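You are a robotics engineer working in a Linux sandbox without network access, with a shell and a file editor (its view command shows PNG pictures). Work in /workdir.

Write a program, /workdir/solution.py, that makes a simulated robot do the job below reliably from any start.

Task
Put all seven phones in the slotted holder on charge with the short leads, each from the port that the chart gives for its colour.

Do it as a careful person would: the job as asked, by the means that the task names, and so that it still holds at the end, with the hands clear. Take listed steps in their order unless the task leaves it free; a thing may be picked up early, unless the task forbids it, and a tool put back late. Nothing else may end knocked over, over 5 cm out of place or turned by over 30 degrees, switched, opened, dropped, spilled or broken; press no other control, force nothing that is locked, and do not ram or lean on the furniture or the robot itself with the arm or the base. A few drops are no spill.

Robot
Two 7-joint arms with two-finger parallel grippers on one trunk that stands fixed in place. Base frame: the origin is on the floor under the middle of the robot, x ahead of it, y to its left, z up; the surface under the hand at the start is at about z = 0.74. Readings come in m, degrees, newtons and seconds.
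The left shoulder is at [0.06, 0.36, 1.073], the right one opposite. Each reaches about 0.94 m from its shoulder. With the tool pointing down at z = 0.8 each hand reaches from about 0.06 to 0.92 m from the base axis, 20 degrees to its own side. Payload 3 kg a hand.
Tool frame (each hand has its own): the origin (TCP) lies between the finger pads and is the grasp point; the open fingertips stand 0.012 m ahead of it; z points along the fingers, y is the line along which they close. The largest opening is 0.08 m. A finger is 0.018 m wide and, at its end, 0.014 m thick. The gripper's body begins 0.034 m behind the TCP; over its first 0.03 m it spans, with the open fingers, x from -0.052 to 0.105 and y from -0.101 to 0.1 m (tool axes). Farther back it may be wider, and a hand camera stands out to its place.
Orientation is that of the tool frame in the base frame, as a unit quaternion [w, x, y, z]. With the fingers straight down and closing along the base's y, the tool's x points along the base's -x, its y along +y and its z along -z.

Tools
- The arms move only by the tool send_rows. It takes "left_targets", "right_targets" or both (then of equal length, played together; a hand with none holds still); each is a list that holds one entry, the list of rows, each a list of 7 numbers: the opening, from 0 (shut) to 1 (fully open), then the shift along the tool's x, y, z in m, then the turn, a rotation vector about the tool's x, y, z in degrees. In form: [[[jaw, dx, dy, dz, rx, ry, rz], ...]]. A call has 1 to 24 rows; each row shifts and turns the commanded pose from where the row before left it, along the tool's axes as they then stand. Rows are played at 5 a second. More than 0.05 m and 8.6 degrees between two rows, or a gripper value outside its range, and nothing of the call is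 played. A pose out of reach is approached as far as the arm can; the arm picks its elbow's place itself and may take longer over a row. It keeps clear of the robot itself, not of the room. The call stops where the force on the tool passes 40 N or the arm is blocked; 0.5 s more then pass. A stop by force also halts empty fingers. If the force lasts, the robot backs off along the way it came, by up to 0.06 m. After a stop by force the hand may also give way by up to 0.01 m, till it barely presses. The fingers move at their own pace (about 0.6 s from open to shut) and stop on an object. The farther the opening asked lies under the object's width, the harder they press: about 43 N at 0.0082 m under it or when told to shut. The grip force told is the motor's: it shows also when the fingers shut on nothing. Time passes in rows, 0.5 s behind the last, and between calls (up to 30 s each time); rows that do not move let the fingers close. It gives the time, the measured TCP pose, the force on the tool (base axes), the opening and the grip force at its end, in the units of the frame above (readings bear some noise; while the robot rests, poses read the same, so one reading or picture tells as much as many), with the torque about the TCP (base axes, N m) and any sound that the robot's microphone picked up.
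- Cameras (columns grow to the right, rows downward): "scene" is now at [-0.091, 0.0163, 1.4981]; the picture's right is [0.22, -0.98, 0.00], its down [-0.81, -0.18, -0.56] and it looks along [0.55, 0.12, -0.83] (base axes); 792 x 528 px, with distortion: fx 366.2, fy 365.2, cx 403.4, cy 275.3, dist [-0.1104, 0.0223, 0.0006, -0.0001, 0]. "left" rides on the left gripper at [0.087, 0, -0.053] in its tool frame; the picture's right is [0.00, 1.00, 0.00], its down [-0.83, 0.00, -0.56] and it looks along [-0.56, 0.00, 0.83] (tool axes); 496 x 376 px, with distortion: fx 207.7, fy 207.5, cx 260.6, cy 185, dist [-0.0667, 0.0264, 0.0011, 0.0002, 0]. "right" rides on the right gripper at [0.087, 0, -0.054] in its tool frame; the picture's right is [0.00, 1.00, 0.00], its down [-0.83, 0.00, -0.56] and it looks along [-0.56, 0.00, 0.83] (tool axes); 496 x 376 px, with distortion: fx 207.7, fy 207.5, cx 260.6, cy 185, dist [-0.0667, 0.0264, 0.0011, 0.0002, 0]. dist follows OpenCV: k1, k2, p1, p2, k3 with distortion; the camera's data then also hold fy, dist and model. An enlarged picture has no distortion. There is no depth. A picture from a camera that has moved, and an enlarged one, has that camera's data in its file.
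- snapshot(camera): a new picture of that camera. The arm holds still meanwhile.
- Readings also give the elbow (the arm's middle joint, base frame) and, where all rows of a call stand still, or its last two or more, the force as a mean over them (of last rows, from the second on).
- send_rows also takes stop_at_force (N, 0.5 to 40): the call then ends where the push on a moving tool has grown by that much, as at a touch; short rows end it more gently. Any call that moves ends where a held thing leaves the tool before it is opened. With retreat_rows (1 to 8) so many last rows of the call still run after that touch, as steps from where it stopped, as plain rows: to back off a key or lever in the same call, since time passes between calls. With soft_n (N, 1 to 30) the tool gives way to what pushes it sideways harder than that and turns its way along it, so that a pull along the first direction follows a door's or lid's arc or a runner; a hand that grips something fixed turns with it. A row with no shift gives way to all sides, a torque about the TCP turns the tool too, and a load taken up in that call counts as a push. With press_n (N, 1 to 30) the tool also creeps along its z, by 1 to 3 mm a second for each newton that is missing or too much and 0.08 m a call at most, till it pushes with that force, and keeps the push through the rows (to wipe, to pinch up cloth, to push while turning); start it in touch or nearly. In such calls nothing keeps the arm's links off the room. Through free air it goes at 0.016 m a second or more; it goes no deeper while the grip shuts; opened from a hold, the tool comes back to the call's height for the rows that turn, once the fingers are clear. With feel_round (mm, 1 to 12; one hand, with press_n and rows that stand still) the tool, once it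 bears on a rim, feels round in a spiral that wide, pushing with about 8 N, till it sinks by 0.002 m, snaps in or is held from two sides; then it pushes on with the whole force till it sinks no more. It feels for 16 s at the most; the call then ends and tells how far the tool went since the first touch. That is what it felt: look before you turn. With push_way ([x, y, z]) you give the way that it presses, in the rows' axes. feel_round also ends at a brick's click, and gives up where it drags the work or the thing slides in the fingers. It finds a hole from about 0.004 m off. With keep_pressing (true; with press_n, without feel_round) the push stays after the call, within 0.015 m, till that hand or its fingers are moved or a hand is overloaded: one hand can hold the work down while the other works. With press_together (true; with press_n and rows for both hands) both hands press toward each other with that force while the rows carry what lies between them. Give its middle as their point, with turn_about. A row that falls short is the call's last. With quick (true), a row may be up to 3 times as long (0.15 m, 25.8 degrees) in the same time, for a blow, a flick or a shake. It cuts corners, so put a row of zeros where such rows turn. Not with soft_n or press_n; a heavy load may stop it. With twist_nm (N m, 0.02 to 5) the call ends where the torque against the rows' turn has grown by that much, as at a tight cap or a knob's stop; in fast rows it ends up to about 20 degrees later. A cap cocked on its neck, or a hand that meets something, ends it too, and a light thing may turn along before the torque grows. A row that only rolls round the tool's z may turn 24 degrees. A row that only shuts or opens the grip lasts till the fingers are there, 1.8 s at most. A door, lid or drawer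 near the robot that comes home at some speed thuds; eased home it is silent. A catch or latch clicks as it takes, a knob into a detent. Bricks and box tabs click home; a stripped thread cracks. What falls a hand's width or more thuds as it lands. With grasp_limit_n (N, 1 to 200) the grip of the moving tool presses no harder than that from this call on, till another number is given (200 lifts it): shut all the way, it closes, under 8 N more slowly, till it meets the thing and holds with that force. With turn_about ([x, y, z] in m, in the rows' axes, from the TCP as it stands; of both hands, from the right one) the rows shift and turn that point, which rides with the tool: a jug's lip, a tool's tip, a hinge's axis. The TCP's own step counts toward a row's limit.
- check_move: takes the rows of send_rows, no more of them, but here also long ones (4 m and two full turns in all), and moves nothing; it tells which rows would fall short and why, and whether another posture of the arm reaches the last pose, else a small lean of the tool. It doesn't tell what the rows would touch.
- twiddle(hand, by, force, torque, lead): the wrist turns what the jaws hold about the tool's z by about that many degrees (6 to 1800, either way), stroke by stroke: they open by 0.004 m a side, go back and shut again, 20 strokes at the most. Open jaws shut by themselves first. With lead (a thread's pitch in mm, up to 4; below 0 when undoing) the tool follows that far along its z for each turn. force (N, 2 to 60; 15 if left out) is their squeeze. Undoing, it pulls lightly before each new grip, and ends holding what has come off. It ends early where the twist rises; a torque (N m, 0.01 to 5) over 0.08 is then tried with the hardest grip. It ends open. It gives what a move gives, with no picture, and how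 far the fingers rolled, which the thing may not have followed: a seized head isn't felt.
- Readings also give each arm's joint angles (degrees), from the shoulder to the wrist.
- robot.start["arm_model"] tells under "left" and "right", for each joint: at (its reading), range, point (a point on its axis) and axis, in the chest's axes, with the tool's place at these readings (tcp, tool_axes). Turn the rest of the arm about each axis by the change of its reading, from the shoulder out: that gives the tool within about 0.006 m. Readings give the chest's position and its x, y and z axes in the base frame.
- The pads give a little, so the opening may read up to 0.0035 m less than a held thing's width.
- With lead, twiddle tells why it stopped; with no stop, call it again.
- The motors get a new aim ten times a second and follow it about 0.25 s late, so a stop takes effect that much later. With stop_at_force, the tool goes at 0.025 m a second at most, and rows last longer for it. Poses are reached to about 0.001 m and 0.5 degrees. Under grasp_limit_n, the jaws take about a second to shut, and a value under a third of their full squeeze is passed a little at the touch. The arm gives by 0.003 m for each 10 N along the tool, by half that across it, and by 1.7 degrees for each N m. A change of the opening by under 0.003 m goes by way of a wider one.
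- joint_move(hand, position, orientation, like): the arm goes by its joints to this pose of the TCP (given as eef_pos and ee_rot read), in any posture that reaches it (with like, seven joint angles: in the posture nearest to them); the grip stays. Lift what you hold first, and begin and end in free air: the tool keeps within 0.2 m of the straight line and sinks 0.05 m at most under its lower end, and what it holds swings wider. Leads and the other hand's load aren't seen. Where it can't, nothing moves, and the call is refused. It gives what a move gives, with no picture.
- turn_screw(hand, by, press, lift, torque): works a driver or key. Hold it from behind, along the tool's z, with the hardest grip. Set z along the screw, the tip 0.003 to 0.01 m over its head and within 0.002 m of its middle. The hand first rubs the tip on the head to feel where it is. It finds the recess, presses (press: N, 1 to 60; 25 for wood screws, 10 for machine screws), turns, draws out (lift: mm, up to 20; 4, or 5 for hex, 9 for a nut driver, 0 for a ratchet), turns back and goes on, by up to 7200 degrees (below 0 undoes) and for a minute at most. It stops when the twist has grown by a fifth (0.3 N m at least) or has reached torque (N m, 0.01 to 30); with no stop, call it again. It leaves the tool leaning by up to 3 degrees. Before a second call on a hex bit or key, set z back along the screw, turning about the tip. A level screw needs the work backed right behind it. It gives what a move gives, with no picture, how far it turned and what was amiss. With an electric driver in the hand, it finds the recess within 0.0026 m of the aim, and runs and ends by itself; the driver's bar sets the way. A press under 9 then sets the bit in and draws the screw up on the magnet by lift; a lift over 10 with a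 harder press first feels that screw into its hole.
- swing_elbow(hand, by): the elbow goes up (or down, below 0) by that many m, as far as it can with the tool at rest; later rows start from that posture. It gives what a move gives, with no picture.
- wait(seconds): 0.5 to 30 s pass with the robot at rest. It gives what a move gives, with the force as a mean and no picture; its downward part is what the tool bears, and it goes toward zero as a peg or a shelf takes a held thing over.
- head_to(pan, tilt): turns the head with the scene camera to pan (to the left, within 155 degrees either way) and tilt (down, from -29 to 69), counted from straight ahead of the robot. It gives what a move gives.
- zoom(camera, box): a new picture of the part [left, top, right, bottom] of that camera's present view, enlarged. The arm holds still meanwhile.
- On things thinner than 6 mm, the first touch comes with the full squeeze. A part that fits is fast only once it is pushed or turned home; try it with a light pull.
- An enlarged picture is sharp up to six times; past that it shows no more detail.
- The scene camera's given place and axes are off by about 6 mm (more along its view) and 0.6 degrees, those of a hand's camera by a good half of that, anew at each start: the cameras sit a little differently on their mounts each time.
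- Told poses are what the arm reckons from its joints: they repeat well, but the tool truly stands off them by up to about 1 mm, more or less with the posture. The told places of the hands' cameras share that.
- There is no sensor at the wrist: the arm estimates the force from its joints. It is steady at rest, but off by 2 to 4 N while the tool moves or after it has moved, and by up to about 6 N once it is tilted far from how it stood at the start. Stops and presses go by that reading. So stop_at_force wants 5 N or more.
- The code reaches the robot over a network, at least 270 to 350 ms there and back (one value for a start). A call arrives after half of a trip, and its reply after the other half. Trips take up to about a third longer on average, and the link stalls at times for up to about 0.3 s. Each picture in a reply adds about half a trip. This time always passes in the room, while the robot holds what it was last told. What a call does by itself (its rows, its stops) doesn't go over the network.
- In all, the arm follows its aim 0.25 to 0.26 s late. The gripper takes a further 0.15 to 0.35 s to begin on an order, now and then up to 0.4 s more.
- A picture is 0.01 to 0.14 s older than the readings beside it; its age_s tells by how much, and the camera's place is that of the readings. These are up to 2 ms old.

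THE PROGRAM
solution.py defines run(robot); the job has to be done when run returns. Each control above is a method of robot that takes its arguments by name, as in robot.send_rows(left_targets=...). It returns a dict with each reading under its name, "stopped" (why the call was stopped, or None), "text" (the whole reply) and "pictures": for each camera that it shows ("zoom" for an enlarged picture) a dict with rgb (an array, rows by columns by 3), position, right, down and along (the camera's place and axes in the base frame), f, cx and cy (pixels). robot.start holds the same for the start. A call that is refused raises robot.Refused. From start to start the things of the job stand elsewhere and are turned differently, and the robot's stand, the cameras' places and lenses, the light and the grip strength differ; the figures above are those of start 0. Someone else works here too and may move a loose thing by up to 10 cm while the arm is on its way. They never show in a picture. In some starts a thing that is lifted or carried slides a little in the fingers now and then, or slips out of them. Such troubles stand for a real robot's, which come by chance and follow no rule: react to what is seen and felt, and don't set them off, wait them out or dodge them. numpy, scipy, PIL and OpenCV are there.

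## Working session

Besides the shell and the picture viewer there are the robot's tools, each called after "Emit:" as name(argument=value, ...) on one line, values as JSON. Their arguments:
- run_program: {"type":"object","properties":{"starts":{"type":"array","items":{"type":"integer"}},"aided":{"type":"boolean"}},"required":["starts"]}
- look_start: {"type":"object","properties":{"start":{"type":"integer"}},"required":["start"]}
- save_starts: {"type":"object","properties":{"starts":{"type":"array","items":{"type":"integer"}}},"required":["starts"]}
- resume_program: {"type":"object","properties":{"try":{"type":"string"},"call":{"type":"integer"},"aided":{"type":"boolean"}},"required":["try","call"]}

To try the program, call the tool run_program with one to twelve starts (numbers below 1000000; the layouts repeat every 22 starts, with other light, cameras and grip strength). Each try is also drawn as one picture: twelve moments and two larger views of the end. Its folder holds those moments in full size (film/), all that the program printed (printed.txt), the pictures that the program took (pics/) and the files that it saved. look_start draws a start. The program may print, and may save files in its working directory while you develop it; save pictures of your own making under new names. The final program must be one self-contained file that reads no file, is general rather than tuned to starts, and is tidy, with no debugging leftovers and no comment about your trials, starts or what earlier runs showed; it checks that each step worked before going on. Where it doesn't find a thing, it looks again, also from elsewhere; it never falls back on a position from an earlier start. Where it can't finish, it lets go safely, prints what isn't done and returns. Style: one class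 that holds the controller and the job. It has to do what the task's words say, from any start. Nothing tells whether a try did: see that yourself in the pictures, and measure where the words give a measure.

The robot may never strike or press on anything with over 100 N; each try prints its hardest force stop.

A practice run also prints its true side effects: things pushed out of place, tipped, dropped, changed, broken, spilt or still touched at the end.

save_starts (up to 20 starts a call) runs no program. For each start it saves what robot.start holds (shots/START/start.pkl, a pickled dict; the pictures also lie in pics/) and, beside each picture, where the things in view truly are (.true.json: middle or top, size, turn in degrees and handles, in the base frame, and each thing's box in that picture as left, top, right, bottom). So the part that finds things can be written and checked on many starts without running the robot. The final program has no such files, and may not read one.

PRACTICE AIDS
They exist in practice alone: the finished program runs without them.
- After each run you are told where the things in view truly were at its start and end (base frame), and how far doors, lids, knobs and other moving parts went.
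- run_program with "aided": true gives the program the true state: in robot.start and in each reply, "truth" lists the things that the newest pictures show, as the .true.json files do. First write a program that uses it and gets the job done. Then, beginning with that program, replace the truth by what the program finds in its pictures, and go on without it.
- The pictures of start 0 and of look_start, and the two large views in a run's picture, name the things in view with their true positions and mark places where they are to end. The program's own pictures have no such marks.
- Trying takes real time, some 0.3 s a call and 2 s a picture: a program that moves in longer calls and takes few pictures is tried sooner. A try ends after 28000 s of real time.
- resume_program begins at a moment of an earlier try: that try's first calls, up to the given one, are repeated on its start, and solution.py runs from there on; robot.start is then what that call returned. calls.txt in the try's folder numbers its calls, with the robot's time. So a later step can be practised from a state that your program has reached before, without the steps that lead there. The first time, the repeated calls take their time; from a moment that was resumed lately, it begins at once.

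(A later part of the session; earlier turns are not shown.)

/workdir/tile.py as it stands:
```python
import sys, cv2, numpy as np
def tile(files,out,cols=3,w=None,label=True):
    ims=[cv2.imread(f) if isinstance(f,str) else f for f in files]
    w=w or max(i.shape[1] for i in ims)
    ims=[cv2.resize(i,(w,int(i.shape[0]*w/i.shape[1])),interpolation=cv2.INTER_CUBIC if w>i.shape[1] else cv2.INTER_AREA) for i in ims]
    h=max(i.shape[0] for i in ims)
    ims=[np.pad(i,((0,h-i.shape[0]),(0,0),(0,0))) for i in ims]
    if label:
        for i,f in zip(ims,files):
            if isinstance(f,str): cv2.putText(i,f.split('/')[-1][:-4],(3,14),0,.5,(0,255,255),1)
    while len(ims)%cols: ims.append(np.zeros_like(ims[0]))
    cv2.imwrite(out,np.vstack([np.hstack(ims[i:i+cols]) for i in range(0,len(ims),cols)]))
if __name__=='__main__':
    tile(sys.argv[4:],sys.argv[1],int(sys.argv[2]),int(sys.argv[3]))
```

```bash
cd /workdir && cat src/b_plug.py
```

```text
def whiteness(rgb):
    """About 1 on a lit plug or cable, about 0 on anything dark or coloured."""
    rgb = cv2.GaussianBlur(rgb.astype(np.float32), (0, 0), 0.6)
    least = rgb.min(axis=2)
    low, high = np.percentile(least, [98, 99.5])
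    rgb = rgb / np.maximum(np.median(rgb[(least >= low) & (least <= high)], axis=0), 1)
    return np.clip(1.7 * rgb.min(axis=2) - 0.7 * rgb.max(axis=2), 0.04, 1.1).astype(np.float32)


@functools.cache
def plug_parts(kind):
    """Corner points of a plug's convex parts: body, strain relief, shell, start of the cable."""
    size, rounding = PLUGS[kind], 0.0012
    ball = np.array([unit(way) for way in itertools.product((-1, 0, 1), repeat=3) if any(way)])
    core = box_corners(size["width"] / 2 - rounding, size["thick"] / 2 - rounding,
                       rounding - size["length"], -rounding)
    angles = np.radians(np.arange(0, 360, 30))
    ring = np.stack([np.cos(angles), np.sin(angles), 0 * angles], axis=1)
    rear, end = -Z * size["length"], -Z * (size["length"] + RELIEF)
    return ((core[:, None] + ball * rounding).reshape(-1, 3),
            np.vstack([ring * 0.003 + rear, ring * 0.0024 + end]),
            box_corners(size["shell"][0] / 2, size["shell"][1] / 2, 0, size["shell"][2]),
            np.vstack([ring * CABLE_RADIUS + end, ring * CABLE_RADIUS + end - Z * 0.01]))


def hull_of(view, points):
    """The points that make the outline of a convex thing in a view, and their pixels."""
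    pixels = project(view, points)
    order = cv2.convexHull(pixels.astype(np.float32), returnPoints=False)[:, 0]
    return points[order], pixels[order]


def outward(pixels):
    sides = np.roll(pixels, -1, axis=0) - pixels
    lengths = np.maximum(np.hypot(*sides.T), 1e-9)
    return sides[:, ::-1] * [1, -1] / lengths[:, None], lengths


def plug_outline(view, plug, kind):
    """Points on the outline of a plug's white parts, with their outward ways in the picture."""
    scale = view["f"] / np.linalg.norm(plug[:3, 3] - view["pose"][:3, 3])
    hulls = [hull_of(view, carry(plug, part)) for part in plug_parts(kind)]
    covers = hulls + [hull_of(view, cover) for cover in view.get("covers", [])]
    outline = []
    for index, (points, pixels) in enumerate(hulls[:2]):
        normals, lengths = outward(pixels)
        ends = np.cumsum(lengths)
        places = np.arange(0, ends[-1], 0.0009 * scale)
        side = np.searchsorted(ends, places, "right")
        back = ((ends[side] - places) / lengths[side])[:, None]
        spots = points[side] * back + np.roll(points, -1, axis=0)[side] * (1 - back)
        seen = project(view, spots)
        free = in_picture(view, seen, 3)
        for _, cover in covers[:index] + covers[index + 1:]:
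            free &= ((seen[:, None] - cover) * outward(cover)[0]).sum(axis=2).max(axis=1) > 0.0004 * scale
        outline.append((spots[free], normals[side][free]))
    return np.vstack([part[0] for part in outline]), np.vstack([part[1] for part in outline]), scale


def outline_edges(view, plug, kind, reach):
    """For each outline point: how far out the nearest white-to-dark edge lies (m), and its strength."""
    points, normals, scale = plug_outline(view, plug, kind)
    if not len(points):
        return points, normals, np.zeros(0), np.zeros(0), scale
    step = max(0.00012, 0.5 / scale)
    offsets = span(reach + 3 * step, step)
    pixels = project(view, points)[:, None] + normals[:, None] * offsets[:, None] * scale
    profile = np.sqrt(sample(view["white"], pixels))
    drops = (profile[:, :-6] + profile[:, 1:-5] + profile[:, 2:-4]
             - profile[:, 4:-2] - profile[:, 5:-1] - profile[:, 6:]) / 3
    best = (drops * (1 - 0.6 * (offsets[3:-3] / (reach + step)) ** 2)).argmax(axis=1)
    return points, normals, offsets[3:-3][best], np.clip(drops[np.arange(len(best)), best] / 0.3, 0, 1), scale


def fit_plug(views, plug, kind, freedom, reaches=(0.003, 0.002, 0.0015, 0.001, 0.0007, 0.0007)):
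    """Fits a plug's pose to its outline in the views; gives it and the share of the outline that is there.

    freedom says how far the guess may be off: along its own axes (m) and about them (degrees).
    """
    centre = pose(-Z * PLUGS[kind]["length"] / 2)
    guess, change = plug @ centre, np.zeros(6)
    stiffness = np.diag((0.002 / np.r_[freedom[:3], np.radians(freedom[3:])]) ** 2)
    for reach in reaches:
        normal, pull = stiffness.copy(), -stiffness @ change
        for view in views:
            points, ways, offsets, strengths, scale = outline_edges(view, plug, kind, reach)
            sight = points - view["pose"][:3, 3]
            depth = sight @ view["pose"][:3, 2]
            across = ways @ view["pose"][:3, :2].T
            across = across - np.outer((across * sight).sum(axis=1) / depth, view["pose"][:3, 2])
            across = (across * (view["f"] / scale / depth)[:, None]) @ guess[:3, :3]
            levers = carry(inverse(guess), points) - change[:3]
            slopes = np.hstack([across, np.cross(levers, across)])
            weights = strengths ** 2 / (1 + (2 * offsets / reach) ** 2)
            normal += slopes.T @ (slopes * weights[:, None])
            pull += slopes.T @ (offsets * weights)
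        change = change + np.linalg.solve(normal, pull)
        plug = guess @ nudge(change) @ inverse(centre)
    return plug, min(outline_share(view, plug, kind) for view in views)


def outline_share(view, plug, kind):
    """How well a plug shows in a view, 0 to 1: its sides, its two ends, and nothing white ahead of it."""
    points, _, offsets, strengths, scale = outline_edges(view, plug, kind, 0.0015)
    if len(offsets) < 15:
        return 0.0
    size = PLUGS[kind]
    there = strengths * np.exp(-0.5 * (offsets / (0.0004 + 0.7 / scale)) ** 2)
    along = carry(inverse(plug), points)[:, 2]
    weights = np.where((along > -0.001) | (along < 0.001 - size["length"]), 1.6, 1.0)
    ahead = carry(plug, [[[x, 0, size["shell"][2] + z] for x in (-0.002, 0, 0.002) for z in (0.004, 0.006)]])
    blocked = np.mean(sample(view["white"], project(view, ahead), 0) > 0.4)
    return float(np.average(there, weights=weights) * (1 - 0.3 * blocked))


def lying(kind, middle, heading, roll=0.0):
    """The pose of a plug that rests with its middle over this point of a level surface."""
    size = PLUGS[kind]
    axes = turn(Z, heading) @ axes_of(X, Z) @ turn(Z, roll)
    height = (abs(axes[2, 0]) * size["width"] + abs(axes[2, 1]) * size["thick"]) / 2
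    return pose(middle + Z * height + axes[:, 2] * size["length"] / 2, axes)


def middle_of(plug, kind):
    return carry(plug, -Z * PLUGS[kind]["length"] / 2)


def plug_template(sight, kind, heading, roll, step):
    """Weights that score how well a resting plug fits a level plan, seen along this line of sight."""
    count = 2 * int(0.03 / step) + 1
    masks = []
    for part in plug_parts(kind):
        points = carry(lying(kind, np.zeros(3), heading, roll), part)
        flat = points[:, :2] - np.outer(points[:, 2] - PLAN_HEIGHT, sight[:2] / sight[2])
        corners = cv2.convexHull(np.round((flat[:, ::-1] / step + count // 2) * 16).astype(np.int32))
        masks.append(cv2.fillConvexPoly(np.zeros((count, count), np.uint8), corners, 1, shift=4))
    body, relief, shell, cable = masks
    inside = cv2.erode(body, disc(1)) + 1.5 * (relief | cable) * (1 - body) + 0.4 * shell * (1 - body)
    whole = body | relief | shell | cable
    ring = cv2.dilate(body | relief | shell, disc(0.0025 / step)) * (1 - whole)
    ring = ring * (1 + 1.5 * cv2.dilate(shell, disc(0.003 / step)))
    return (inside / inside.sum() - ring / ring.sum()).astype(np.float32)


def find_plugs(view, plane, xs, ys, kinds):
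    """The plugs resting on a part of a level plane, as (share of outline seen, kind, pose)."""
    step = xs[1] - xs[0]
    pixels = project(view, grid(shifted(plane, Z * PLAN_HEIGHT), xs, ys))
    plan = np.clip((sample(view["white"], pixels, 0) - 0.28) / 0.2, 0, 1)
    sight = carry(inverse(plane), view["pose"][:3, 3]) - [xs.mean(), ys.mean(), 0]
    guesses = []
    for kind in kinds:
        options = list(itertools.product(range(0, 360, 12), (0, 45, 90, 135)))
        scores = np.array([cv2.filter2D(plan, -1, plug_template(sight, kind, *option, step),
                                        borderType=cv2.BORDER_CONSTANT) for option in options])
        best = scores.max(axis=0)
        for row, column in np.argwhere((best == cv2.dilate(best, disc(0.004 / step))) & (best > 0.52)):
            near = scores[:, max(row - 2, 0):row + 3, max(column - 2, 0):column + 3].max(axis=(1, 2))
            for roll, choice in enumerate(near.reshape(-1, 4).argmax(axis=0)):
                if near[4 * choice + roll] > best[row, column] - 0.15:
                    middle = np.array([xs[row], ys[column], 0])
                    guesses.append((kind, plane @ lying(kind, middle, *options[4 * choice + roll])))
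    fitted = []
    for kind, guess in guesses:
        plug, share = fit_plug([view], guess, kind, (0.004, 0.002, 0.004, 8, 10, 20))
        fitted.append((share, kind, plug))
    return distinct(found for found in fitted if found[0] > 0.45)


def distinct(plugs):
    """The sightings, best first, without those that lie on a better one."""
    kept = []
    for found in sorted(plugs, key=lambda found: -found[0]):
        middle = middle_of(found[2], found[1])
        if all(np.linalg.norm(middle - middle_of(other[2], other[1])) > 0.013 for other in kept):
            kept.append(found)
    return kept


def top_grip(lean, rear, low):
    """Tool pose in a frame at the plug's shoulder (y up) for a grip from above, the camera over the tip.

    The fingertips cover the plug from `rear` to its tip and reach down to `low`.
    """
    axes = axes_of(turn(X, lean) @ -Y, -X)
    corner = np.array([0, low + 2 * FINGER_HALF * max(np.sin(np.radians(lean)), 0), rear])
    return pose(corner - axes[:, 2] * FINGER_TIP + axes[:, 0] * FINGER_HALF, axes)


def rear_grip(lean):
    """Tool pose in a plug's frame for a grip on its flats from behind, the camera on its -x side."""
    axes = axes_of(turn(Y, lean) @ Z, -Y)
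    corner = REAR_GRIP_FRONT - FINGER_HALF * np.sin(np.radians(lean))
    return pose(Z * corner - axes[:, 2] * FINGER_TIP, axes)


def hand_boxes(opening):
    """The hand as boxes in the tool frame: middles and half sizes."""
    boxes = [((-0.026, 0.026), (-0.101, 0.101), (-0.11, -0.034)),
             ((-0.052, 0.0), (-0.026, 0.026), (-0.11, -0.046)),
             ((0.07, 0.105), (-0.017, 0.017), (-0.085, -0.044)),
             ((0.03, 0.09), (-0.01, 0.01), (-0.13, -0.07)),
             ((-0.048, 0.048), (-0.048, 0.048), (-0.26, -0.11))]
    for side in (-1, 1):
        boxes += [((-FINGER_HALF, FINGER_HALF), (side * opening / 2, side * (opening / 2 + thick)), reach)
                  for thick, reach in ((FINGER_THICK, (-0.008, FINGER_TIP)), (0.026, (-0.034, -0.008)))]
    boxes = np.array(boxes)
    return boxes.mean(axis=2), abs(np.diff(boxes, axis=2)[..., 0]) / 2


@functools.cache
def hand_points(opening):
    """Points along the edges of the hand's boxes."""
    points = []
    for middle, half in zip(*hand_boxes(opening)):
        for axis in range(3):
            lines = [np.linspace(-size, size, int(size / 0.005) + 2 if index == axis else 2)
                     for index, size in enumerate(half)]
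            points += [middle + point for point in itertools.product(*lines)]
    return np.array(points)


def box_distance(points, middles, halves):
    """The least distance from the points to the boxes; below 0 inside one."""
    out = abs(points[:, None] - middles) - halves
    return (np.linalg.norm(np.maximum(out, 0), axis=2) + np.minimum(out.max(axis=2), 0)).min()
```

```bash
cd /workdir && cat src/c_robot.py
```

```text
class Charging:
    """The controller and the job. A step that fails raises RuntimeError and is tried anew."""

    def __init__(self, robot):
        self.robot = robot
        self.state = robot.start
        self.aim = {hand: self.tool(hand) for hand in HANDS}
        self.opening = {hand: self.state[hand + "_width"] for hand in HANDS}
        self.lens = dict(robot.start["pictures"])
        self.mount = {hand: inverse(self.tool(hand)) @ camera_pose(self.lens[hand]) for hand in HANDS}
        self.correction = {camera: np.zeros(6) for camera in self.lens}
        chest = pose(self.state["chest position"], np.array(self.state["chest axes"]).T)
        self.arm = {hand: self.arm_model(robot.start["arm_model"][hand], chest) for hand in HANDS}
        self.station = None
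        self.sockets = None

    # Arm kinematics

    @staticmethod
    def arm_model(model, chest):
        axes = np.array(model["tool_axes"])
        return {
            "at": np.radians(model["at"]),
            "range": np.radians(model["range"]),
            "points": carry(chest, model["point"]),
            "axes": np.array([chest[:3, :3] @ unit(axis) for axis in model["axis"]]),
            "tool": chest @ pose(model["tcp"], axes_of(axes[2], axes[1])),
        }

    def forward(self, hand, joints):
        """Tool pose, joint places and Jacobian at these joint angles (radians)."""
        arm = self.arm[hand]
        spin, shift, points, axes = np.eye(3), np.zeros(3), [], []
        for point, axis, angle in zip(arm["points"], arm["axes"], joints - arm["at"]):
            points.append(spin @ point + shift)
            axes.append(spin @ axis)
            spin = spin @ cv2.Rodrigues(axis * angle)[0]
            shift = points[-1] - spin @ point
        tool = pose(shift, spin) @ arm["tool"]
        points, axes = np.array(points), np.array(axes)
        return tool, points, np.vstack([np.cross(axes, tool[:3, 3] - points).T, axes.T])

    def solve(self, hand, goal, joints, rounds):
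        """Joint angles near the given ones for a pose, the error left, and the joint places."""
        for _ in range(rounds):
            tool, points, jacobian = self.forward(hand, joints)
            error = np.r_[goal[:3, 3] - tool[:3, 3], tool[:3, :3] @ rotation_between(tool, goal)]
            if abs(error).max() < 1e-3:
                break
            change = jacobian.T @ np.linalg.solve(jacobian @ jacobian.T + 2e-4 * np.eye(6), error)
            joints = np.clip(joints + change * min(1, 0.3 / abs(change).max()), *self.arm[hand]["range"].T)
        return joints, abs(error).max(), points

    def strain(self, hand, joints, path):
        """How awkward a path is from these joint angles: 0 is easy, over 1 cannot be done."""
        low, high = self.arm[hand]["range"].T
        here, worst = self.forward(hand, joints)[0], 0.0
        for goal in path:
            count = steps_between(here, goal, 0.05, 10)
            for step in range(1, count + 1):
                before = joints
                joints, error, points = self.solve(hand, between(here, goal, step / count), joints, 8)
                if error > 0.004:
                    return 2.0
                margin = np.degrees(np.minimum(joints - low, high - joints)) * [1, 1, 1, 3, 1, 1, 1]
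                worst = max(worst, 1 - margin.min() / 45, (75 - np.degrees(joints[3])) / 38,
                            np.degrees(abs(joints - before).max()) / 60, (1.25 - points[3, 2]) / 0.25)
            here = goal
        return worst

    def posture_for(self, hand, path):
        """The least strain on a path, and the joint angles to begin it with."""
        best = (2.0, None)
        heading = np.degrees(np.arctan2(-SIDE[hand] * path[0][1, 0], -path[0][0, 0]))
        heading = (heading + 250) % 360 - 250
        for swivel in (0, 25, -25, 50):
            seed = POSTURE + [swivel, 0, -swivel, 0, swivel / 2, 0, heading + 20]
            joints, error, _ = self.solve(hand, path[0], np.radians(seed), 40)
            if error < 0.002:
                strain = self.strain(hand, joints, path) + abs(swivel) / 500
                if strain < best[0]:
                    best = (strain, joints)
            if best[0] < 0.35:
                break
        return best

    # Motion

    def tool(self, hand):
        w, x, y, z = self.state[hand + "_ee_rot"]
        return pose(self.state[hand + "_eef_pos"], Rotation.from_quat([x, y, z, w]).as_matrix())

    def joints(self, hand):
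        return np.radians(self.state[hand + "_joint angles"])

    def width(self, hand):
        return self.state[hand + "_width"]

    def row(self, hand, a, b):
        shift = (inverse(a) @ b)[:3, 3]
        numbers = [min(1.0, self.opening[hand] / FULL_OPENING), *shift, *np.degrees(rotation_between(a, b))]
        return [float(number) for number in numbers]

    def send(self, rows, **options):
        """Plays rows; tells whether all were played in full."""
        try:
            self.state = self.robot.send_rows(**{hand + "_targets": [rows[hand]] for hand in rows}, **options)
        except self.robot.Refused as refusal:
            raise RuntimeError(f"a move was refused: {refusal}")
        return not self.state["stopped"] and "as far as the arm can" not in self.state["text"]

    def travel(self, paths, step=0.045, swing=8.0, **options):
        """Takes hands along their lists of poses, together; tells whether they got there."""
        tracks = {hand: [self.aim[hand]] for hand in paths}
        for stage in range(max(map(len, paths.values()))):
            legs = {hand: (tracks[hand][-1], path[min(stage, len(path) - 1)]) for hand, path in paths.items()}
            count = max(steps_between(a, b, step, swing) for a, b in legs.values())
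            for hand, (a, b) in legs.items():
                tracks[hand] += [between(a, b, (index + 1) / count) for index in range(count)]
        rows = {hand: [self.row(hand, a, b) for a, b in zip(track, track[1:])] for hand, track in tracks.items()}
        arrived = all(self.send({hand: rows[hand][first:first + 24] for hand in rows}, **options)
                      for first in range(0, max(map(len, rows.values())), 24))
        for hand, track in tracks.items():
            distance, angle = gap(track[-1], self.tool(hand))
            self.aim[hand] = track[-1] if arrived and distance < 0.002 and angle < 1.5 else self.tool(hand)
        return arrived

    def go(self, hand, *path, **options):
        self.go_both({hand: path}, **options)

    def go_both(self, paths, **options):
        if not self.travel(paths, **options):
            raise RuntimeError(f"a move ended early: {self.state['stopped'] or 'out of reach'}")

    def jump(self, hand, goal, joints):
        """Takes an empty hand through free air to a pose, in a chosen posture."""
        x, y, z, w = Rotation.from_matrix(goal[:3, :3]).as_quat()
        try:
            self.state = self.robot.joint_move(
                hand=hand, position=goal[:3, 3].tolist(), orientation=[float(v) for v in (w, x, y, z)],
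                like=np.degrees(joints).tolist())
        except self.robot.Refused as refusal:
            raise RuntimeError(f"a move was refused: {refusal}")
        self.aim[hand] = self.tool(hand) if self.state["stopped"] else goal
        if self.state["stopped"]:
            raise RuntimeError(f"a move ended early: {self.state['stopped']}")

    def grip(self, hand, opening):
        self.opening[hand] = opening
        self.send({hand: [self.row(hand, pose(), pose())]})

    def rest_pose(self, hand):
        return pose([0.42, 0.43 * SIDE[hand], 1.08], DOWN)

    def rest(self, hand):
        goal = self.rest_pose(hand)
        if gap(goal, self.tool(hand))[0] > 0.01:
            self.jump(hand, goal, self.posture_for(hand, [goal])[1])

    # Pictures

    def mounted(self, camera):
        """Where a camera is now, as the robot tells it."""
        return camera_pose(self.lens[camera]) if camera == "scene" else self.tool(camera) @ self.mount[camera]

    def look(self, camera, points, margin=0.0):
        """An enlarged picture that holds these points and a margin round them."""
        lens = self.lens[camera]
        size = np.array(lens["rgb"].shape[1::-1], float)
        local = carry(inverse(self.mounted(camera) @ nudge(self.correction[camera])), np.atleast_2d(points))
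        depth = np.maximum(local[:, 2:], 0.02)
        flat = np.clip(local[:, :2] / depth, -1.5, 1.5)
        radius = (flat ** 2).sum(axis=1, keepdims=True)
        k1, k2 = lens.get("dist", (0, 0))[:2]
        pixels = flat * (1 + k1 * radius + k2 * radius ** 2) * lens["f"] + [lens["cx"], lens["cy"]]
        low = (pixels - margin / depth * lens["f"]).min(axis=0)
        high = (pixels + margin / depth * lens["f"]).max(axis=0)
        half = size / 2 * np.clip(((high - low) / size).max(), 1 / 6, 1)
        middle = np.clip((low + high) / 2, half, size - half)
        box = [int(round(edge)) for edge in (*(middle - half), *(middle + half))]
        picture = self.robot.zoom(camera=camera, box=box)["pictures"]["zoom"]
        return self.corrected({"camera": camera, "told": camera_pose(picture), "rgb": picture["rgb"],
                               "f": picture["f"], "centre": np.array([picture["cx"], picture["cy"]])})

    def corrected(self, view, correction=None):
        correction = self.correction[view["camera"]] if correction is None else correction
        return dict(view, pose=view["told"] @ nudge(correction))

    def viewpoint(self, hand, target, axes, distance):
        """The tool pose that gives its camera these axes and puts the target straight ahead."""
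        return pose(target - axes[:, 2] * distance, axes) @ inverse(self.mount[hand])

    def turn_head(self, pan, tilt):
        self.state = self.robot.head_to(pan=float(pan), tilt=float(tilt))
        self.lens["scene"] = self.robot.snapshot(camera="scene")["pictures"]["scene"]
```

```bash
cd /workdir && cat src/d_station.py
```

```text
    # The station

    def at(self, x, y, z):
        return carry(self.station, [x, y, z])

    def ports(self):
        return carry(self.station, np.outer((COUNT // 2 - np.arange(COUNT)) * PITCH, Y))

    def find_station(self):
        """Finds the row of ports with the row of sockets behind it, from the head."""
        for head, middle in ((None, 0.0), ((0, 50), 0.0), ((25, 50), 0.3), ((-25, 50), -0.3)):
            if head:
                self.turn_head(*head)
            plane = pose([0.65, middle, TABLE_HEIGHT - MAT_LEVEL])
            view = self.look("scene", grid(plane, [-0.2, 0.28], [-0.33, 0.33]).reshape(-1, 3))
            score, self.station = self.search_rows(view, plane)
            if score > 0.5:
                self.sockets = self.ports() + self.station[:3, :3] @ SOCKET_ROW
                return
        raise RuntimeError("the charger was not found")

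    @staticmethod
    def search_rows(view, plane, step=0.001):
        """The best row of seven evenly spaced slots: its score and its frame."""
        grey = np.log(view["rgb"].mean(axis=2, dtype=np.float32) + 10)
        xs, ys = span(0.28, step), span(0.36, step)
        ports, sockets = (
            slot_match(sample(grey, project(view, grid(shifted(plane, Z * height), xs, ys))), half, step, 0.003)
            for height, half in ((0, PORT_HALF), (SOCKET_ROW[2], SOCKET_HALF)))
        peaks = np.argwhere((ports == cv2.dilate(ports, np.ones((7, 7)))) & (ports > 0.5))
        ports, sockets = cv2.dilate(ports, np.ones((3, 3))), cv2.dilate(sockets, np.ones((9, 9)))
        length = (COUNT - 1) * PITCH / step
        best = (0.0, None)
        for right in peaks:
            offsets = peaks - right
            for offset in offsets[(abs(np.hypot(*offsets.T) / length - 1) < 0.06) & (offsets[:, 1] > 0.9 * length)]:
                cells = right + np.outer(np.linspace(0, 1, COUNT), offset)
                axes = axes_of(Z, np.r_[offset, 0])
                in_front = sample(ports, cells[None, :, ::-1], 0)
                behind = sample(sockets, (cells + axes[:2, 0] * SOCKET_ROW[0] / step)[None, :, ::-1], 0)
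                score = 0.35 * (in_front.mean() + in_front.min()) + 0.3 * behind.mean()
                if score > best[0]:
                    best = (score, plane @ pose([*(cells.mean(axis=0) * step + [xs[0], ys[0]]), 0], axes))
        return best

    def slot_scores(self, view, slot, half, reach, step):
        """Match of one slot round its expected place."""
        rgb = view["rgb"].astype(np.float32)
        grey = rgb.mean(axis=2) if half == PORT_HALF else rgb.min(axis=2) + 0.3 * rgb.max(axis=2)
        cells = span(reach + 0.008, step)
        patch = sample(grey, project(view, grid(pose(slot, self.station[:3, :3]), cells, cells)))
        edge = int(round(0.008 / step))
        return slot_match(patch, half, step, 0.001)[edge:-edge, edge:-edge]

    def sight_row(self, view, slots, half, reach, step=0.00025):
        """Pixel positions of a row's slots, by number; the row as a whole is found first."""
        scores = [self.slot_scores(view, slot, half, reach, step) for slot in slots]
        common = peak(cv2.GaussianBlur(sum(cv2.dilate(score, np.ones((9, 9))) for score in scores), (0, 0), 3))
        rows, columns = np.indices(scores[0].shape)
        far = np.hypot(rows - common[0], columns - common[1]) * step > 0.003
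        sightings = {}
        for number, (slot, score) in enumerate(zip(slots, scores)):
            score = np.where(far, np.minimum(score, 0.3), score)
            shift = (peak(score) - len(score) // 2) * step
            pixel = project(view, slot + self.station[:3, :2] @ shift)
            if score.max() > 0.6 and in_picture(view, pixel, 10):
                sightings[number] = pixel
        return sightings

    def calibrate(self):
        """Measures the slots and the cameras' true mounts together, from several views and a touch."""
        views, heights = [self.look("scene", np.vstack([self.ports(), self.sockets]), 0.03)], []
        for hand in HANDS:
            stands = []
            for side, back, yaw in ((0, 42, 0), (-25, 25, -45), (20, 36, 30)):
                axes = (self.station[:3, :3] @ turn(X, side * SIDE[hand]) @ turn(Y, -back)
                        @ turn(Z, yaw * SIDE[hand]) @ axes_of(-Z, X))
                stands.append(self.viewpoint(hand, self.at(*SOCKET_ROW / 2), axes, 0.23))
            self.opening[hand] = FULL_OPENING
            self.jump(hand, stands[0], self.posture_for(hand, stands)[1])
            for stand in stands:
                self.go(hand, stand)
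                views.append(self.look(hand, np.vstack([self.ports(), self.sockets]), 0.025))
            if self.adjust(views, 0.018, heights) > 1.0:
                raise RuntimeError("the ports and sockets could not be measured")
            heights.append(self.feel_height(hand))
            self.rest(hand)
        self.adjust(views, 0.008, heights)
        return [self.corrected(view) for view in views]

    def feel_height(self, hand):
        """The height of the charger's top, felt with the edge of the fingertips in front of the ports."""
        edge = pose([FINGER_HALF, 0, FINGER_TIP])
        touch = self.station @ pose([-0.016, PITCH / 2 * SIDE[hand], 0], turn(Y, -25) @ DOWN) @ inverse(edge)
        self.opening[hand] = 0.004
        self.go(hand, shifted(touch, self.station[:3, :3] @ [-0.04, 0, 0.1]), shifted(touch, Z * 0.018))
        self.travel({hand: [shifted(touch, Z * -0.015)]}, step=0.003, stop_at_force=6)
        felt = self.state["stopped"]
        height = (self.tool(hand) @ edge)[2, 3]
        self.go(hand, shifted(touch, Z * 0.03), shifted(touch, self.station[:3, :3] @ [-0.08, 0, 0.16]))
        if not felt or abs(height - self.station[2, 3]) > 0.012:
            raise RuntimeError("the charger's top was not felt where it was seen")
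        return height

    def adjust(self, views, reach, heights):
        """Fits the station and the mounts to the slots seen; gives the usual error in pixels."""
        sightings = []
        for index, view in enumerate(map(self.corrected, views)):
            for first, slots, half in ((0, self.ports(), PORT_HALF), (COUNT, self.sockets, SOCKET_HALF)):
                found = self.sight_row(view, slots, half, reach)
                sightings += [(index, first + number, pixel) for number, pixel in found.items()]
        if len(sightings) < 4 * len(views):
            return np.inf
        shots, numbers, pixels = (np.array(column) for column in zip(*sightings))
        cameras, station = list(self.correction), self.station
        ports = carry(inverse(station), self.ports())

        def unpack(values):
            place = station @ nudge([*values[:3], 0, 0, values[3]])
            return place, ports + SOCKET_ROW + values[4:25].reshape(-1, 3), values[25:].reshape(-1, 6)

        def residuals(values):
            place, sockets, corrections = unpack(values)
            points = carry(place, np.vstack([ports, sockets]))
            seen = np.array([project(self.corrected(view, corrections[cameras.index(view["camera"])]), points)
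                             for view in views])
            return np.concatenate([(seen[shots, numbers] - pixels).ravel(), values[4:25] / 0.002,
                                   np.repeat((place[2, 3] - np.array(heights)) / 0.0005, 10),
                                   (corrections / np.repeat([0.012, 0.024], 3)).ravel()])

        fit = least_squares(residuals, np.r_[np.zeros(25), *self.correction.values()],
                            loss="soft_l1", f_scale=0.4, x_scale=0.001)
        self.station, sockets, corrections = unpack(fit.x)
        self.sockets = carry(self.station, sockets)
        self.correction = dict(zip(cameras, corrections))
        return np.median(abs(fit.fun[:2 * len(sightings)]))

    def phone_colours(self, views):
        """The phones' colours from left to right, read on their top ends beside the sockets."""
        along = np.r_[np.linspace(-0.022, -0.009, 6), np.linspace(0.009, 0.022, 6)]
        colours = []
        for socket in self.sockets:
            points = grid(pose(socket, self.station[:3, :3]), along, span(0.002, 0.001))
            samples = [sample(view["rgb"], project(view, points)) for view in views]
            colours.append(np.median(np.reshape(samples, (-1, 3)), axis=0))
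        names, worst = name_colours(colours)
        if worst > 0.7:
            raise RuntimeError("the phones' colours could not be told")
        return names

    def read_chart(self):
        """The colours of the chart's cards, from port 1 to port 7."""
        for width in (0.3, 0.45):
            view = self.look("scene", [self.at(x, y, z) for x in (0.1, 0.3) for y in (-width, width)
                                       for z in (-0.02, 0.24)])
            worst, names = self.read_cards(view)
            if worst < 0.6:
                return names
        raise RuntimeError("the chart could not be read")

    def read_cards(self, view):
        rgb = cv2.GaussianBlur(view["rgb"], (0, 0), 1).astype(np.float32)
        shown = np.ones(rgb.shape[:2], np.uint8)
        for socket in self.sockets:
            outline = carry(pose(socket, self.station[:3, :3]), box_corners(0.038, 0.009, -0.14, 0.002))
            cv2.fillConvexPoly(shown, cv2.convexHull(project(view, outline).astype(np.int32)), 0)
        scale = view["f"] / np.linalg.norm(self.at(0.2, 0, 0.1) - view["pose"][:3, 3])
        vivid = (rgb.max(axis=2) > 1.9 * rgb.min(axis=2) + 5).astype(np.uint8) & shown
        vivid = cv2.morphologyEx(vivid, cv2.MORPH_OPEN, disc(0.009 * scale))
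        _, _, stats, centres = cv2.connectedComponentsWithStats(vivid)
        areas = stats[:, cv2.CC_STAT_AREA] / scale ** 2
        centres = centres[(areas > 0.0008) & (areas < 0.008)]
        cells = np.stack(np.meshgrid(span(0.3, 0.05), span(0.3, 0.05)), axis=-1).reshape(-1, 2)
        best = (np.inf, None)
        for left, right in itertools.combinations(sorted(centres, key=lambda centre: centre[0]), 2):
            for first, last in itertools.combinations(range(COUNT), 2):
                pitch = (right - left) / (last - first)
                if last - first < 3 or not 0.03 < pitch[0] / scale < 0.09 or abs(pitch[1]) > 0.6 * pitch[0]:
                    continue
                pixels = (left + np.outer(np.arange(COUNT) - first, pitch))[:, None] + cells * pitch[0]
                weights = sample(shown.astype(np.float32), pixels, 0)[..., None]
                if weights.mean(axis=1).min() > 0.3:
                    names, worst = name_colours((sample(rgb, pixels) * weights).sum(axis=1) / weights.sum(axis=1))
                    best = min(best, (worst, names), key=lambda found: found[0])
        return best
```

```bash
cd /workdir && cat src/e_leads.py src/z_run.py dv.py
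```

```text
    # Finding plugs

    def mat(self):
        return self.station @ pose(Z * MAT_LEVEL)

    def white_look(self, camera, points, margin):
        view = self.look(camera, points, margin)
        view["white"] = whiteness(view["rgb"])
        if camera != "scene":
            middles, halves = hand_boxes(self.width(camera))
            view["covers"] = [carry(self.tool(camera), middle + box_corners(*half[:2], -half[2], half[2]))
                              for middle, half in zip(middles[5:], halves[5:] + 0.001)]
        return view

    def survey(self):
        """All plugs that rest on the table, as seen from the head, each with its view."""
        for hand in HANDS:
            self.rest(hand)
        plugs = []
        for side in (1, -1):
            xs, ys = np.arange(-0.29, 0.02, 0.001), span(0.17, 0.001) + side * 0.14
            view = self.white_look("scene", grid(self.mat(), [-0.27, -0.01], ys[[15, -15]]).reshape(-1, 3), 0)
            plugs += [(*plug, view) for plug in find_plugs(view, self.mat(), xs, ys, PLUGS)]
        return distinct(plugs)

    def clearance(self, tool, opening):
        """How far the hand at this pose keeps from the charger, the holder and the phones."""
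        boxes = np.array([((-0.033, 0.021), (-0.141, 0.141), (-0.07, 0.0)),
                          ((-0.017, 0.007), (-0.162, 0.162), (-0.07, MAT_LEVEL + 0.006)),
                          ((0.02, 0.115), (-0.145, 0.145), (-0.07, -0.005)),
                          ((0.031, 0.103), (-0.124, 0.124), (-0.07, SOCKET_ROW[2]))])
        points = carry(inverse(self.station) @ tool, hand_points(round(opening, 3)))
        return box_distance(points, boxes.mean(axis=2), np.diff(boxes, axis=2)[..., 0] / 2)

    @staticmethod
    def grip_frame(plug, kind):
        """The plug's frame turned so that its y is up, and the plug's width and height in that frame."""
        frame = pose(plug[:3, 3], axes_of(plug[:3, 2], Z))
        across = abs(frame[:3, :2].T @ plug[:3, :2]) @ [PLUGS[kind]["width"], PLUGS[kind]["thick"]]
        return frame, across

    def crowding(self, view, plug, kind):
        """The share of the fingertips' places beside a plug that other leads take up."""
        frame, (across, _) = self.grip_frame(plug, kind)
        level = pose([*plug[:2, 3], self.mat()[2, 3] + PLAN_HEIGHT], axes_of(Z, frame[:3, 2]))
        beside = across / 2 + np.arange(0.003, 0.0175, 0.0005)
        spots = grid(level, np.r_[-beside, beside], np.arange(-0.009, 0.011, 0.001))
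        taken = sample(view["white"], project(view, spots), 0) > 0.4
        _, outline = hull_of(view, carry(plug, np.vstack(plug_parts(kind)[::2])))
        own = ((project(view, spots)[..., None, :] - outline) * outward(outline)[0]).sum(axis=3).max(axis=2) < 2
        return np.mean(taken & ~own)

    # Picking and passing

    def meeting(self, giver):
        """The grip frame at which this hand offers a plug to the other."""
        side = SIDE[giver]
        return self.station @ pose([-0.16, 0.02 * side, 0.07], axes_of([0, side, -1], Z))

    def pick_pose(self, plug, kind, floor):
        frame, (_, height) = self.grip_frame(plug, kind)
        tool = frame @ top_grip(PICK_LEAN, TOP_GRIP_REAR, -height / 2)
        tips = carry(tool, box_corners(FINGER_HALF, 0.02, FINGER_TIP, FINGER_TIP))
        return shifted(tool, Z * max(0, self.mat()[2, 3] + floor - tips[:, 2].min()))

    def overhead(self, hand, plug, kind):
        """A tool pose from which the camera looks nearly straight down on a plug."""
        heading = axes_of(Z, plug[:3, 2])
        axes = heading @ turn(X, -12) @ axes_of(-Z, -Y)
        return self.viewpoint(hand, middle_of(plug, kind), axes, 0.17)

    def pick(self, hand, kind, plug):
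        """Picks up the plug that was seen at this pose; gives its grip frame in the hand."""
        grasp = self.pick_pose(plug, kind, 0.001)
        offer = self.meeting(hand) @ top_grip(PICK_LEAN, TOP_GRIP_REAR, -0.003)
        above = self.overhead(hand, plug, kind)
        strain, joints = self.posture_for(hand, [above, grasp, shifted(grasp, Z * 0.1), offer])
        log("pick", hand, kind, self.local(plug), "strain %.2f" % strain, "clear %.3f" % self.clearance(grasp, 0.026))  # DBG
        if strain > 1:
            raise RuntimeError(f"the {kind} plug is out of reach")
        self.opening[hand] = 0.05
        self.jump(hand, above, joints)
        self.grip(hand, 0.05)
        middle = middle_of(plug, kind)
        top = self.white_look(hand, middle, 0.035)
        plane = pose([*middle[:2], self.mat()[2, 3]], self.station[:3, :3])
        near = [found for found in find_plugs(top, plane, span(0.04, 0.001), span(0.04, 0.001), [kind])
                if np.linalg.norm((middle_of(found[2], kind) - middle)[:2]) < 0.015]
        if not near:
            raise RuntimeError(f"the {kind} plug is not where it was seen")
        plug = near[0][2]
        self.go(hand, shifted(self.pick_pose(plug, kind, 0.001), Z * 0.035))
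        front = self.white_look(hand, middle_of(plug, kind), 0.025)
        plug, share = self.fit_resting([top, front], plug, kind)
        log("  fit %.2f top %.2f" % (share, near[0][0]), self.local(plug), "crowd %.2f" % self.crowding(top, plug, kind))  # DBG
        keep("pick", [top, front], plug, kind)  # DBG
        if share < 0.45:
            raise RuntimeError(f"the {kind} plug is not where it was seen")
        frame, (across, _) = self.grip_frame(plug, kind)
        grasp = self.pick_pose(plug, kind, 0.001)
        self.opening[hand] = across + 0.007
        self.go(hand, shifted(grasp, Z * 0.025), shifted(grasp, Z * 0.01), step=0.01)
        self.travel({hand: [grasp]}, step=0.004, stop_at_force=7)
        self.grip(hand, 0)
        held = inverse(self.tool(hand)) @ frame
        log("  gripped", self.width(hand), (self.tool(hand) - grasp)[:3, 3] * 1000, self.state["stopped"])  # DBG
        self.go(hand, shifted(self.aim[hand], Z * 0.05))
        held[1, 3] = 0
        return pose(held[:3, 3], axes_of(held[:3, 2] * [1, 0, 1], held[:3, 1] * [1, 0, 1]))

    @staticmethod
    def fit_resting(views, plug, kind):
        """The best fit to a plug's outlines, from guesses at several rolls and heights."""
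        fits = []
        for roll, lift in itertools.product((0, 45, 90, 135), (0, 0.005, 0.011)):
            sight = unit(views[0]["pose"][:3, 3] - plug[:3, 3])
            guess = shifted(plug, sight * lift) @ pose(axes=turn(Z, roll))
            fits.append(fit_plug(views, guess, kind, (0.005, 0.005, 0.005, 15, 15, 30)))
        return max(fits, key=lambda fit: fit[1])

    def holding(self, hand, kind):
        """Across which of its sizes the hand holds a plug, by its opening; None if it holds none."""
        for size in ("width", "thick"):
            if -0.0022 < self.width(hand) - PLUGS[kind][size] < 0.0003:
                return size
        return None

    def taker_pose(self, giver, across, lean):
        """Where the other hand takes the offered plug by its flats."""
        roll = 90 if across == "thick" else 90 + 90 * SIDE[giver]
        return self.meeting(giver) @ pose(axes=turn(Z, roll)) @ rear_grip(lean)

    def pass_over(self, giver, kind, held, lean, onward):
        """Passes the plug to the other hand, which then holds it by its flats from behind."""
        taker, across = OTHER[giver], self.holding(giver, kind)
        if not across:
            raise RuntimeError(f"the {kind} plug is not in the fingers")
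        offer = self.meeting(giver) @ inverse(held)
        take, final = self.taker_pose(giver, across, lean if across == "width" else 10), self.taker_pose(giver, "width", lean)
        ready = shifted(take @ pose([0.03, 0, -0.04]), Z * 0.08)
        strain, joints = self.posture_for(taker, [ready, take, final, *onward])
        log("  pass", across, "strain %.2f" % strain, inverse(held)[:3, 3])  # DBG
        if strain > 1:
            raise RuntimeError("the hands cannot meet")
        self.go(giver, shifted(self.aim[giver], Z * 0.05), offer)
        self.jump(taker, ready, joints)
        self.opening[taker] = 0.03
        self.go(taker, take @ pose([0.025, 0, -0.01]))
        self.go(taker, take, step=0.008)
        self.grip(taker, 0)
        log("  taken", self.width(taker), self.state[taker + "_wrist_force"])  # DBG
        if self.holding(taker, kind) != "thick":
            raise RuntimeError(f"the {kind} plug was not taken over")
        self.let_go(giver)
        if across == "thick":
            self.go(taker, final @ inverse(rear_grip(lean)) @ rear_grip(10))
            self.centre(giver, kind, lean)

    def let_go(self, giver):
        self.grip(giver, 0.03)
        self.go(giver, self.aim[giver] @ pose([0.01, 0, -0.06]))

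    def centre(self, giver, kind, lean):
        """Squares the plug: the giver takes it across its width, and the other hand takes it anew."""
        taker, offer = OTHER[giver], self.meeting(giver) @ top_grip(PICK_LEAN, TOP_GRIP_REAR, -0.006)
        self.go(giver, offer @ pose([0.002, 0, -0.02]))
        self.go(giver, offer, step=0.008)
        self.grip(giver, 0)
        log("  centre", self.width(giver), self.state[giver + "_wrist_force"])  # DBG
        self.grip(taker, 0.02)
        self.go(taker, self.taker_pose(giver, "width", lean))
        self.grip(taker, 0)
        log("  retaken", self.width(giver), self.width(taker), self.state[taker + "_wrist_force"])  # DBG
        if self.holding(taker, kind) != "thick":
            raise RuntimeError(f"the {kind} plug was not taken over")
        self.let_go(giver)

    # Plugging in

    def seated_pose(self, slot, lean):
        return pose(slot, self.station[:3, :3] @ axes_of(-Z, -Y)) @ rear_grip(lean)

    def way_in(self, kind, slot, lean):
        seated = self.seated_pose(slot, lean)
        shifts = {"wide": ([-0.08, 0, 0.05], [-0.02, 0, 0.024], [0, 0, 0.016]),
                  "slim": ([-0.16, 0, 0.07], [-0.02, 0, 0.045], [0, 0, 0.014])}[kind]
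        return [shifted(seated, self.station[:3, :3] @ shift) for shift in shifts] + [seated]

    def lean_for(self, hand, kind, slot):
        """The least lean of the hand with which it reaches a slot at ease."""
        leans = (20, 28, 36) if kind == "wide" else (12, 20, 28, 36, 42)
        strains = [self.posture_for(hand, self.way_in(kind, slot, lean))[0] + lean / 100 for lean in leans]
        return leans[int(np.argmin(strains))]

    def push_home(self, hand, kind, slot, lean):
        *way, seated = self.way_in(kind, slot, lean)
        self.go(hand, *way)
        keep("hover", [self.look(hand, slot + Z * 0.012, 0.025)])  # DBG
        self.travel({hand: [shifted(seated, Z * -0.004)]}, step=0.003, stop_at_force=8)
        log("  touch", (self.tool(hand) - seated)[:3, 3] * 1000, "snap" in self.state["text"], self.state["t"])  # DBG
        if "snap" not in self.state["text"]:
            down = (self.tool(hand)[:3, :3].T @ -Z).tolist()
            self.send({hand: [self.row(hand, pose(), pose())] * 3}, press_n=15, feel_round=4, push_way=down)
            self.aim[hand] = self.tool(hand)
            log("  felt", (self.tool(hand) - seated)[:3, 3] * 1000, "snap" in self.state["text"], self.state["t"], (self.state["stopped"] or "")[:90])  # DBG
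        keep("seated", [self.look(hand, slot + Z * 0.012, 0.025)])  # DBG
        if (self.tool(hand) - seated)[2, 3] > 0.003:
            raise RuntimeError(f"the {kind} plug did not go in")
        self.grip(hand, 0.016)
        self.go(hand, self.aim[hand] @ pose([0, 0, -0.025]), shifted(way[0], Z * 0.03))

    def plug_in(self, giver, kind, plug, slot):
        taker = OTHER[giver]
        lean = self.lean_for(taker, kind, slot)
        held = self.pick(giver, kind, plug)
        self.pass_over(giver, kind, held, lean, self.way_in(kind, slot, lean))
        self.go(giver, shifted(self.aim[giver], [0, 0.12 * SIDE[giver], 0.08]))
        keep("inhand", [self.look(taker, self.meeting(giver)[:3, 3], 0.025)])  # DBG
        self.rest(giver)
        self.push_home(taker, kind, slot, lean)

    def local(self, plug):  # DBG
        p = inverse(self.station) @ plug  # DBG
        return "[%.0f %.0f %.1f] head %.0f pitch %.0f roll %.0f" % (*(p[:2, 3] * 1000), (p[2, 3] - MAT_LEVEL) * 1000, np.degrees(np.arctan2(p[1, 2], p[0, 2])), np.degrees(np.arcsin(p[2, 2])), (np.degrees(np.arctan2(p[2, 0], p[2, 1])) + 90) % 180 - 90)  # DBG

    # The job

    def run(self):
        for hand in HANDS:
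            self.rest(hand)
        self.find_station()
        phones = self.phone_colours(self.calibrate())
        chart = self.read_chart()
        log(self.station[:3, 3], self.correction, phones, chart, self.state["t"])  # DBG
        plugs = self.survey()
        for port in range(COUNT - 1, -1, -1):
            log("PORT", port + 1, self.state["t"])  # DBG
            wides = [plug for plug in plugs if plug[1] == "wide" and plug[0] > 0.6]
            best = min(wides, key=lambda p: 2 * self.crowding(p[3], p[2], "wide") + p[2][0, 3] - 0.3 * p[0])
            self.plug_in("left", "wide", best[2], self.ports()[port])
            before, plugs = plugs, self.survey()
            keep("survey", [self.look("scene", [self.at(x, y, z) for x, z in ((-0.27, -0.06), (0.07, 0.2)) for y in (-0.25, 0.25)])])  # DBG
            slims = [plug for plug in plugs if plug[1] == "slim" and plug[0] > 0.55 and not any(
                old[1] == "slim" and gap(old[2], plug[2])[0] < 0.005 for old in before)]
            log("  new slims", [("%.2f" % p[0], self.local(p[2])) for p in slims])  # DBG
            self.plug_in("right", "slim", slims[0][2], self.sockets[phones.index(chart[port])])
            plugs = self.survey()
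            keep("survey", [self.look("scene", [self.at(x, y, z) for x, z in ((-0.27, -0.06), (0.07, 0.2)) for y in (-0.25, 0.25)])])  # DBG


def run(robot):
    Charging(robot).run()
import json,glob,cv2,numpy as np,pickle
from main import *
np.set_printoptions(precision=4,suppress=True,linewidth=200)
class R: start=pickle.load(open('/workdir/shots/0/start.pkl','rb'))
def loadview(png,camera='scene'):
    j=json.load(open(png[:-4]+'.json')); P=camera_pose(j)
    return dict(camera=camera,told=P,pose=P,rgb=cv2.imread(png)[:,:,::-1].copy(),f=j['f'],centre=np.array([j['cx'],j['cy']]))
from tile import tile
def show(ims,cols=3,w=None,out='viz/a.png'):
    o=[]
    for i in ims:
        if isinstance(i,dict): i=i['rgb']
        if i.dtype!=np.uint8: i=np.clip(i,0,255).astype(np.uint8)
        o.append(np.ascontiguousarray(i[:,:,::-1] if i.ndim==3 else np.dstack([i]*3)))
    tile(o,out,cols,w)
def draw(view,plugs,mag=1):
    im=cv2.resize(view['rgb'],None,fx=mag,fy=mag,interpolation=cv2.INTER_CUBIC)
    for share,kind,plug in plugs:
        col=(255,0,0) if kind=='wide' else (0,200,0)
        for part in plug_parts(kind)[:3]:
            px=hull_of(view,carry(plug,part))[1]
            cv2.polylines(im,[np.round(((px+.5)*mag-.5)*16).astype(np.int32)],True,col,1,cv2.LINE_AA,4)
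        u=project(view,carry(plug,[0,0,.012]))*mag
        roll=np.degrees(np.arctan2(plug[2,0],plug[2,1]))%180
        cv2.putText(im,'%.2f r%d'%(share,roll),(int(u[0]),int(u[1])),0,.45,(255,255,0),1,cv2.LINE_AA)
    return im
```

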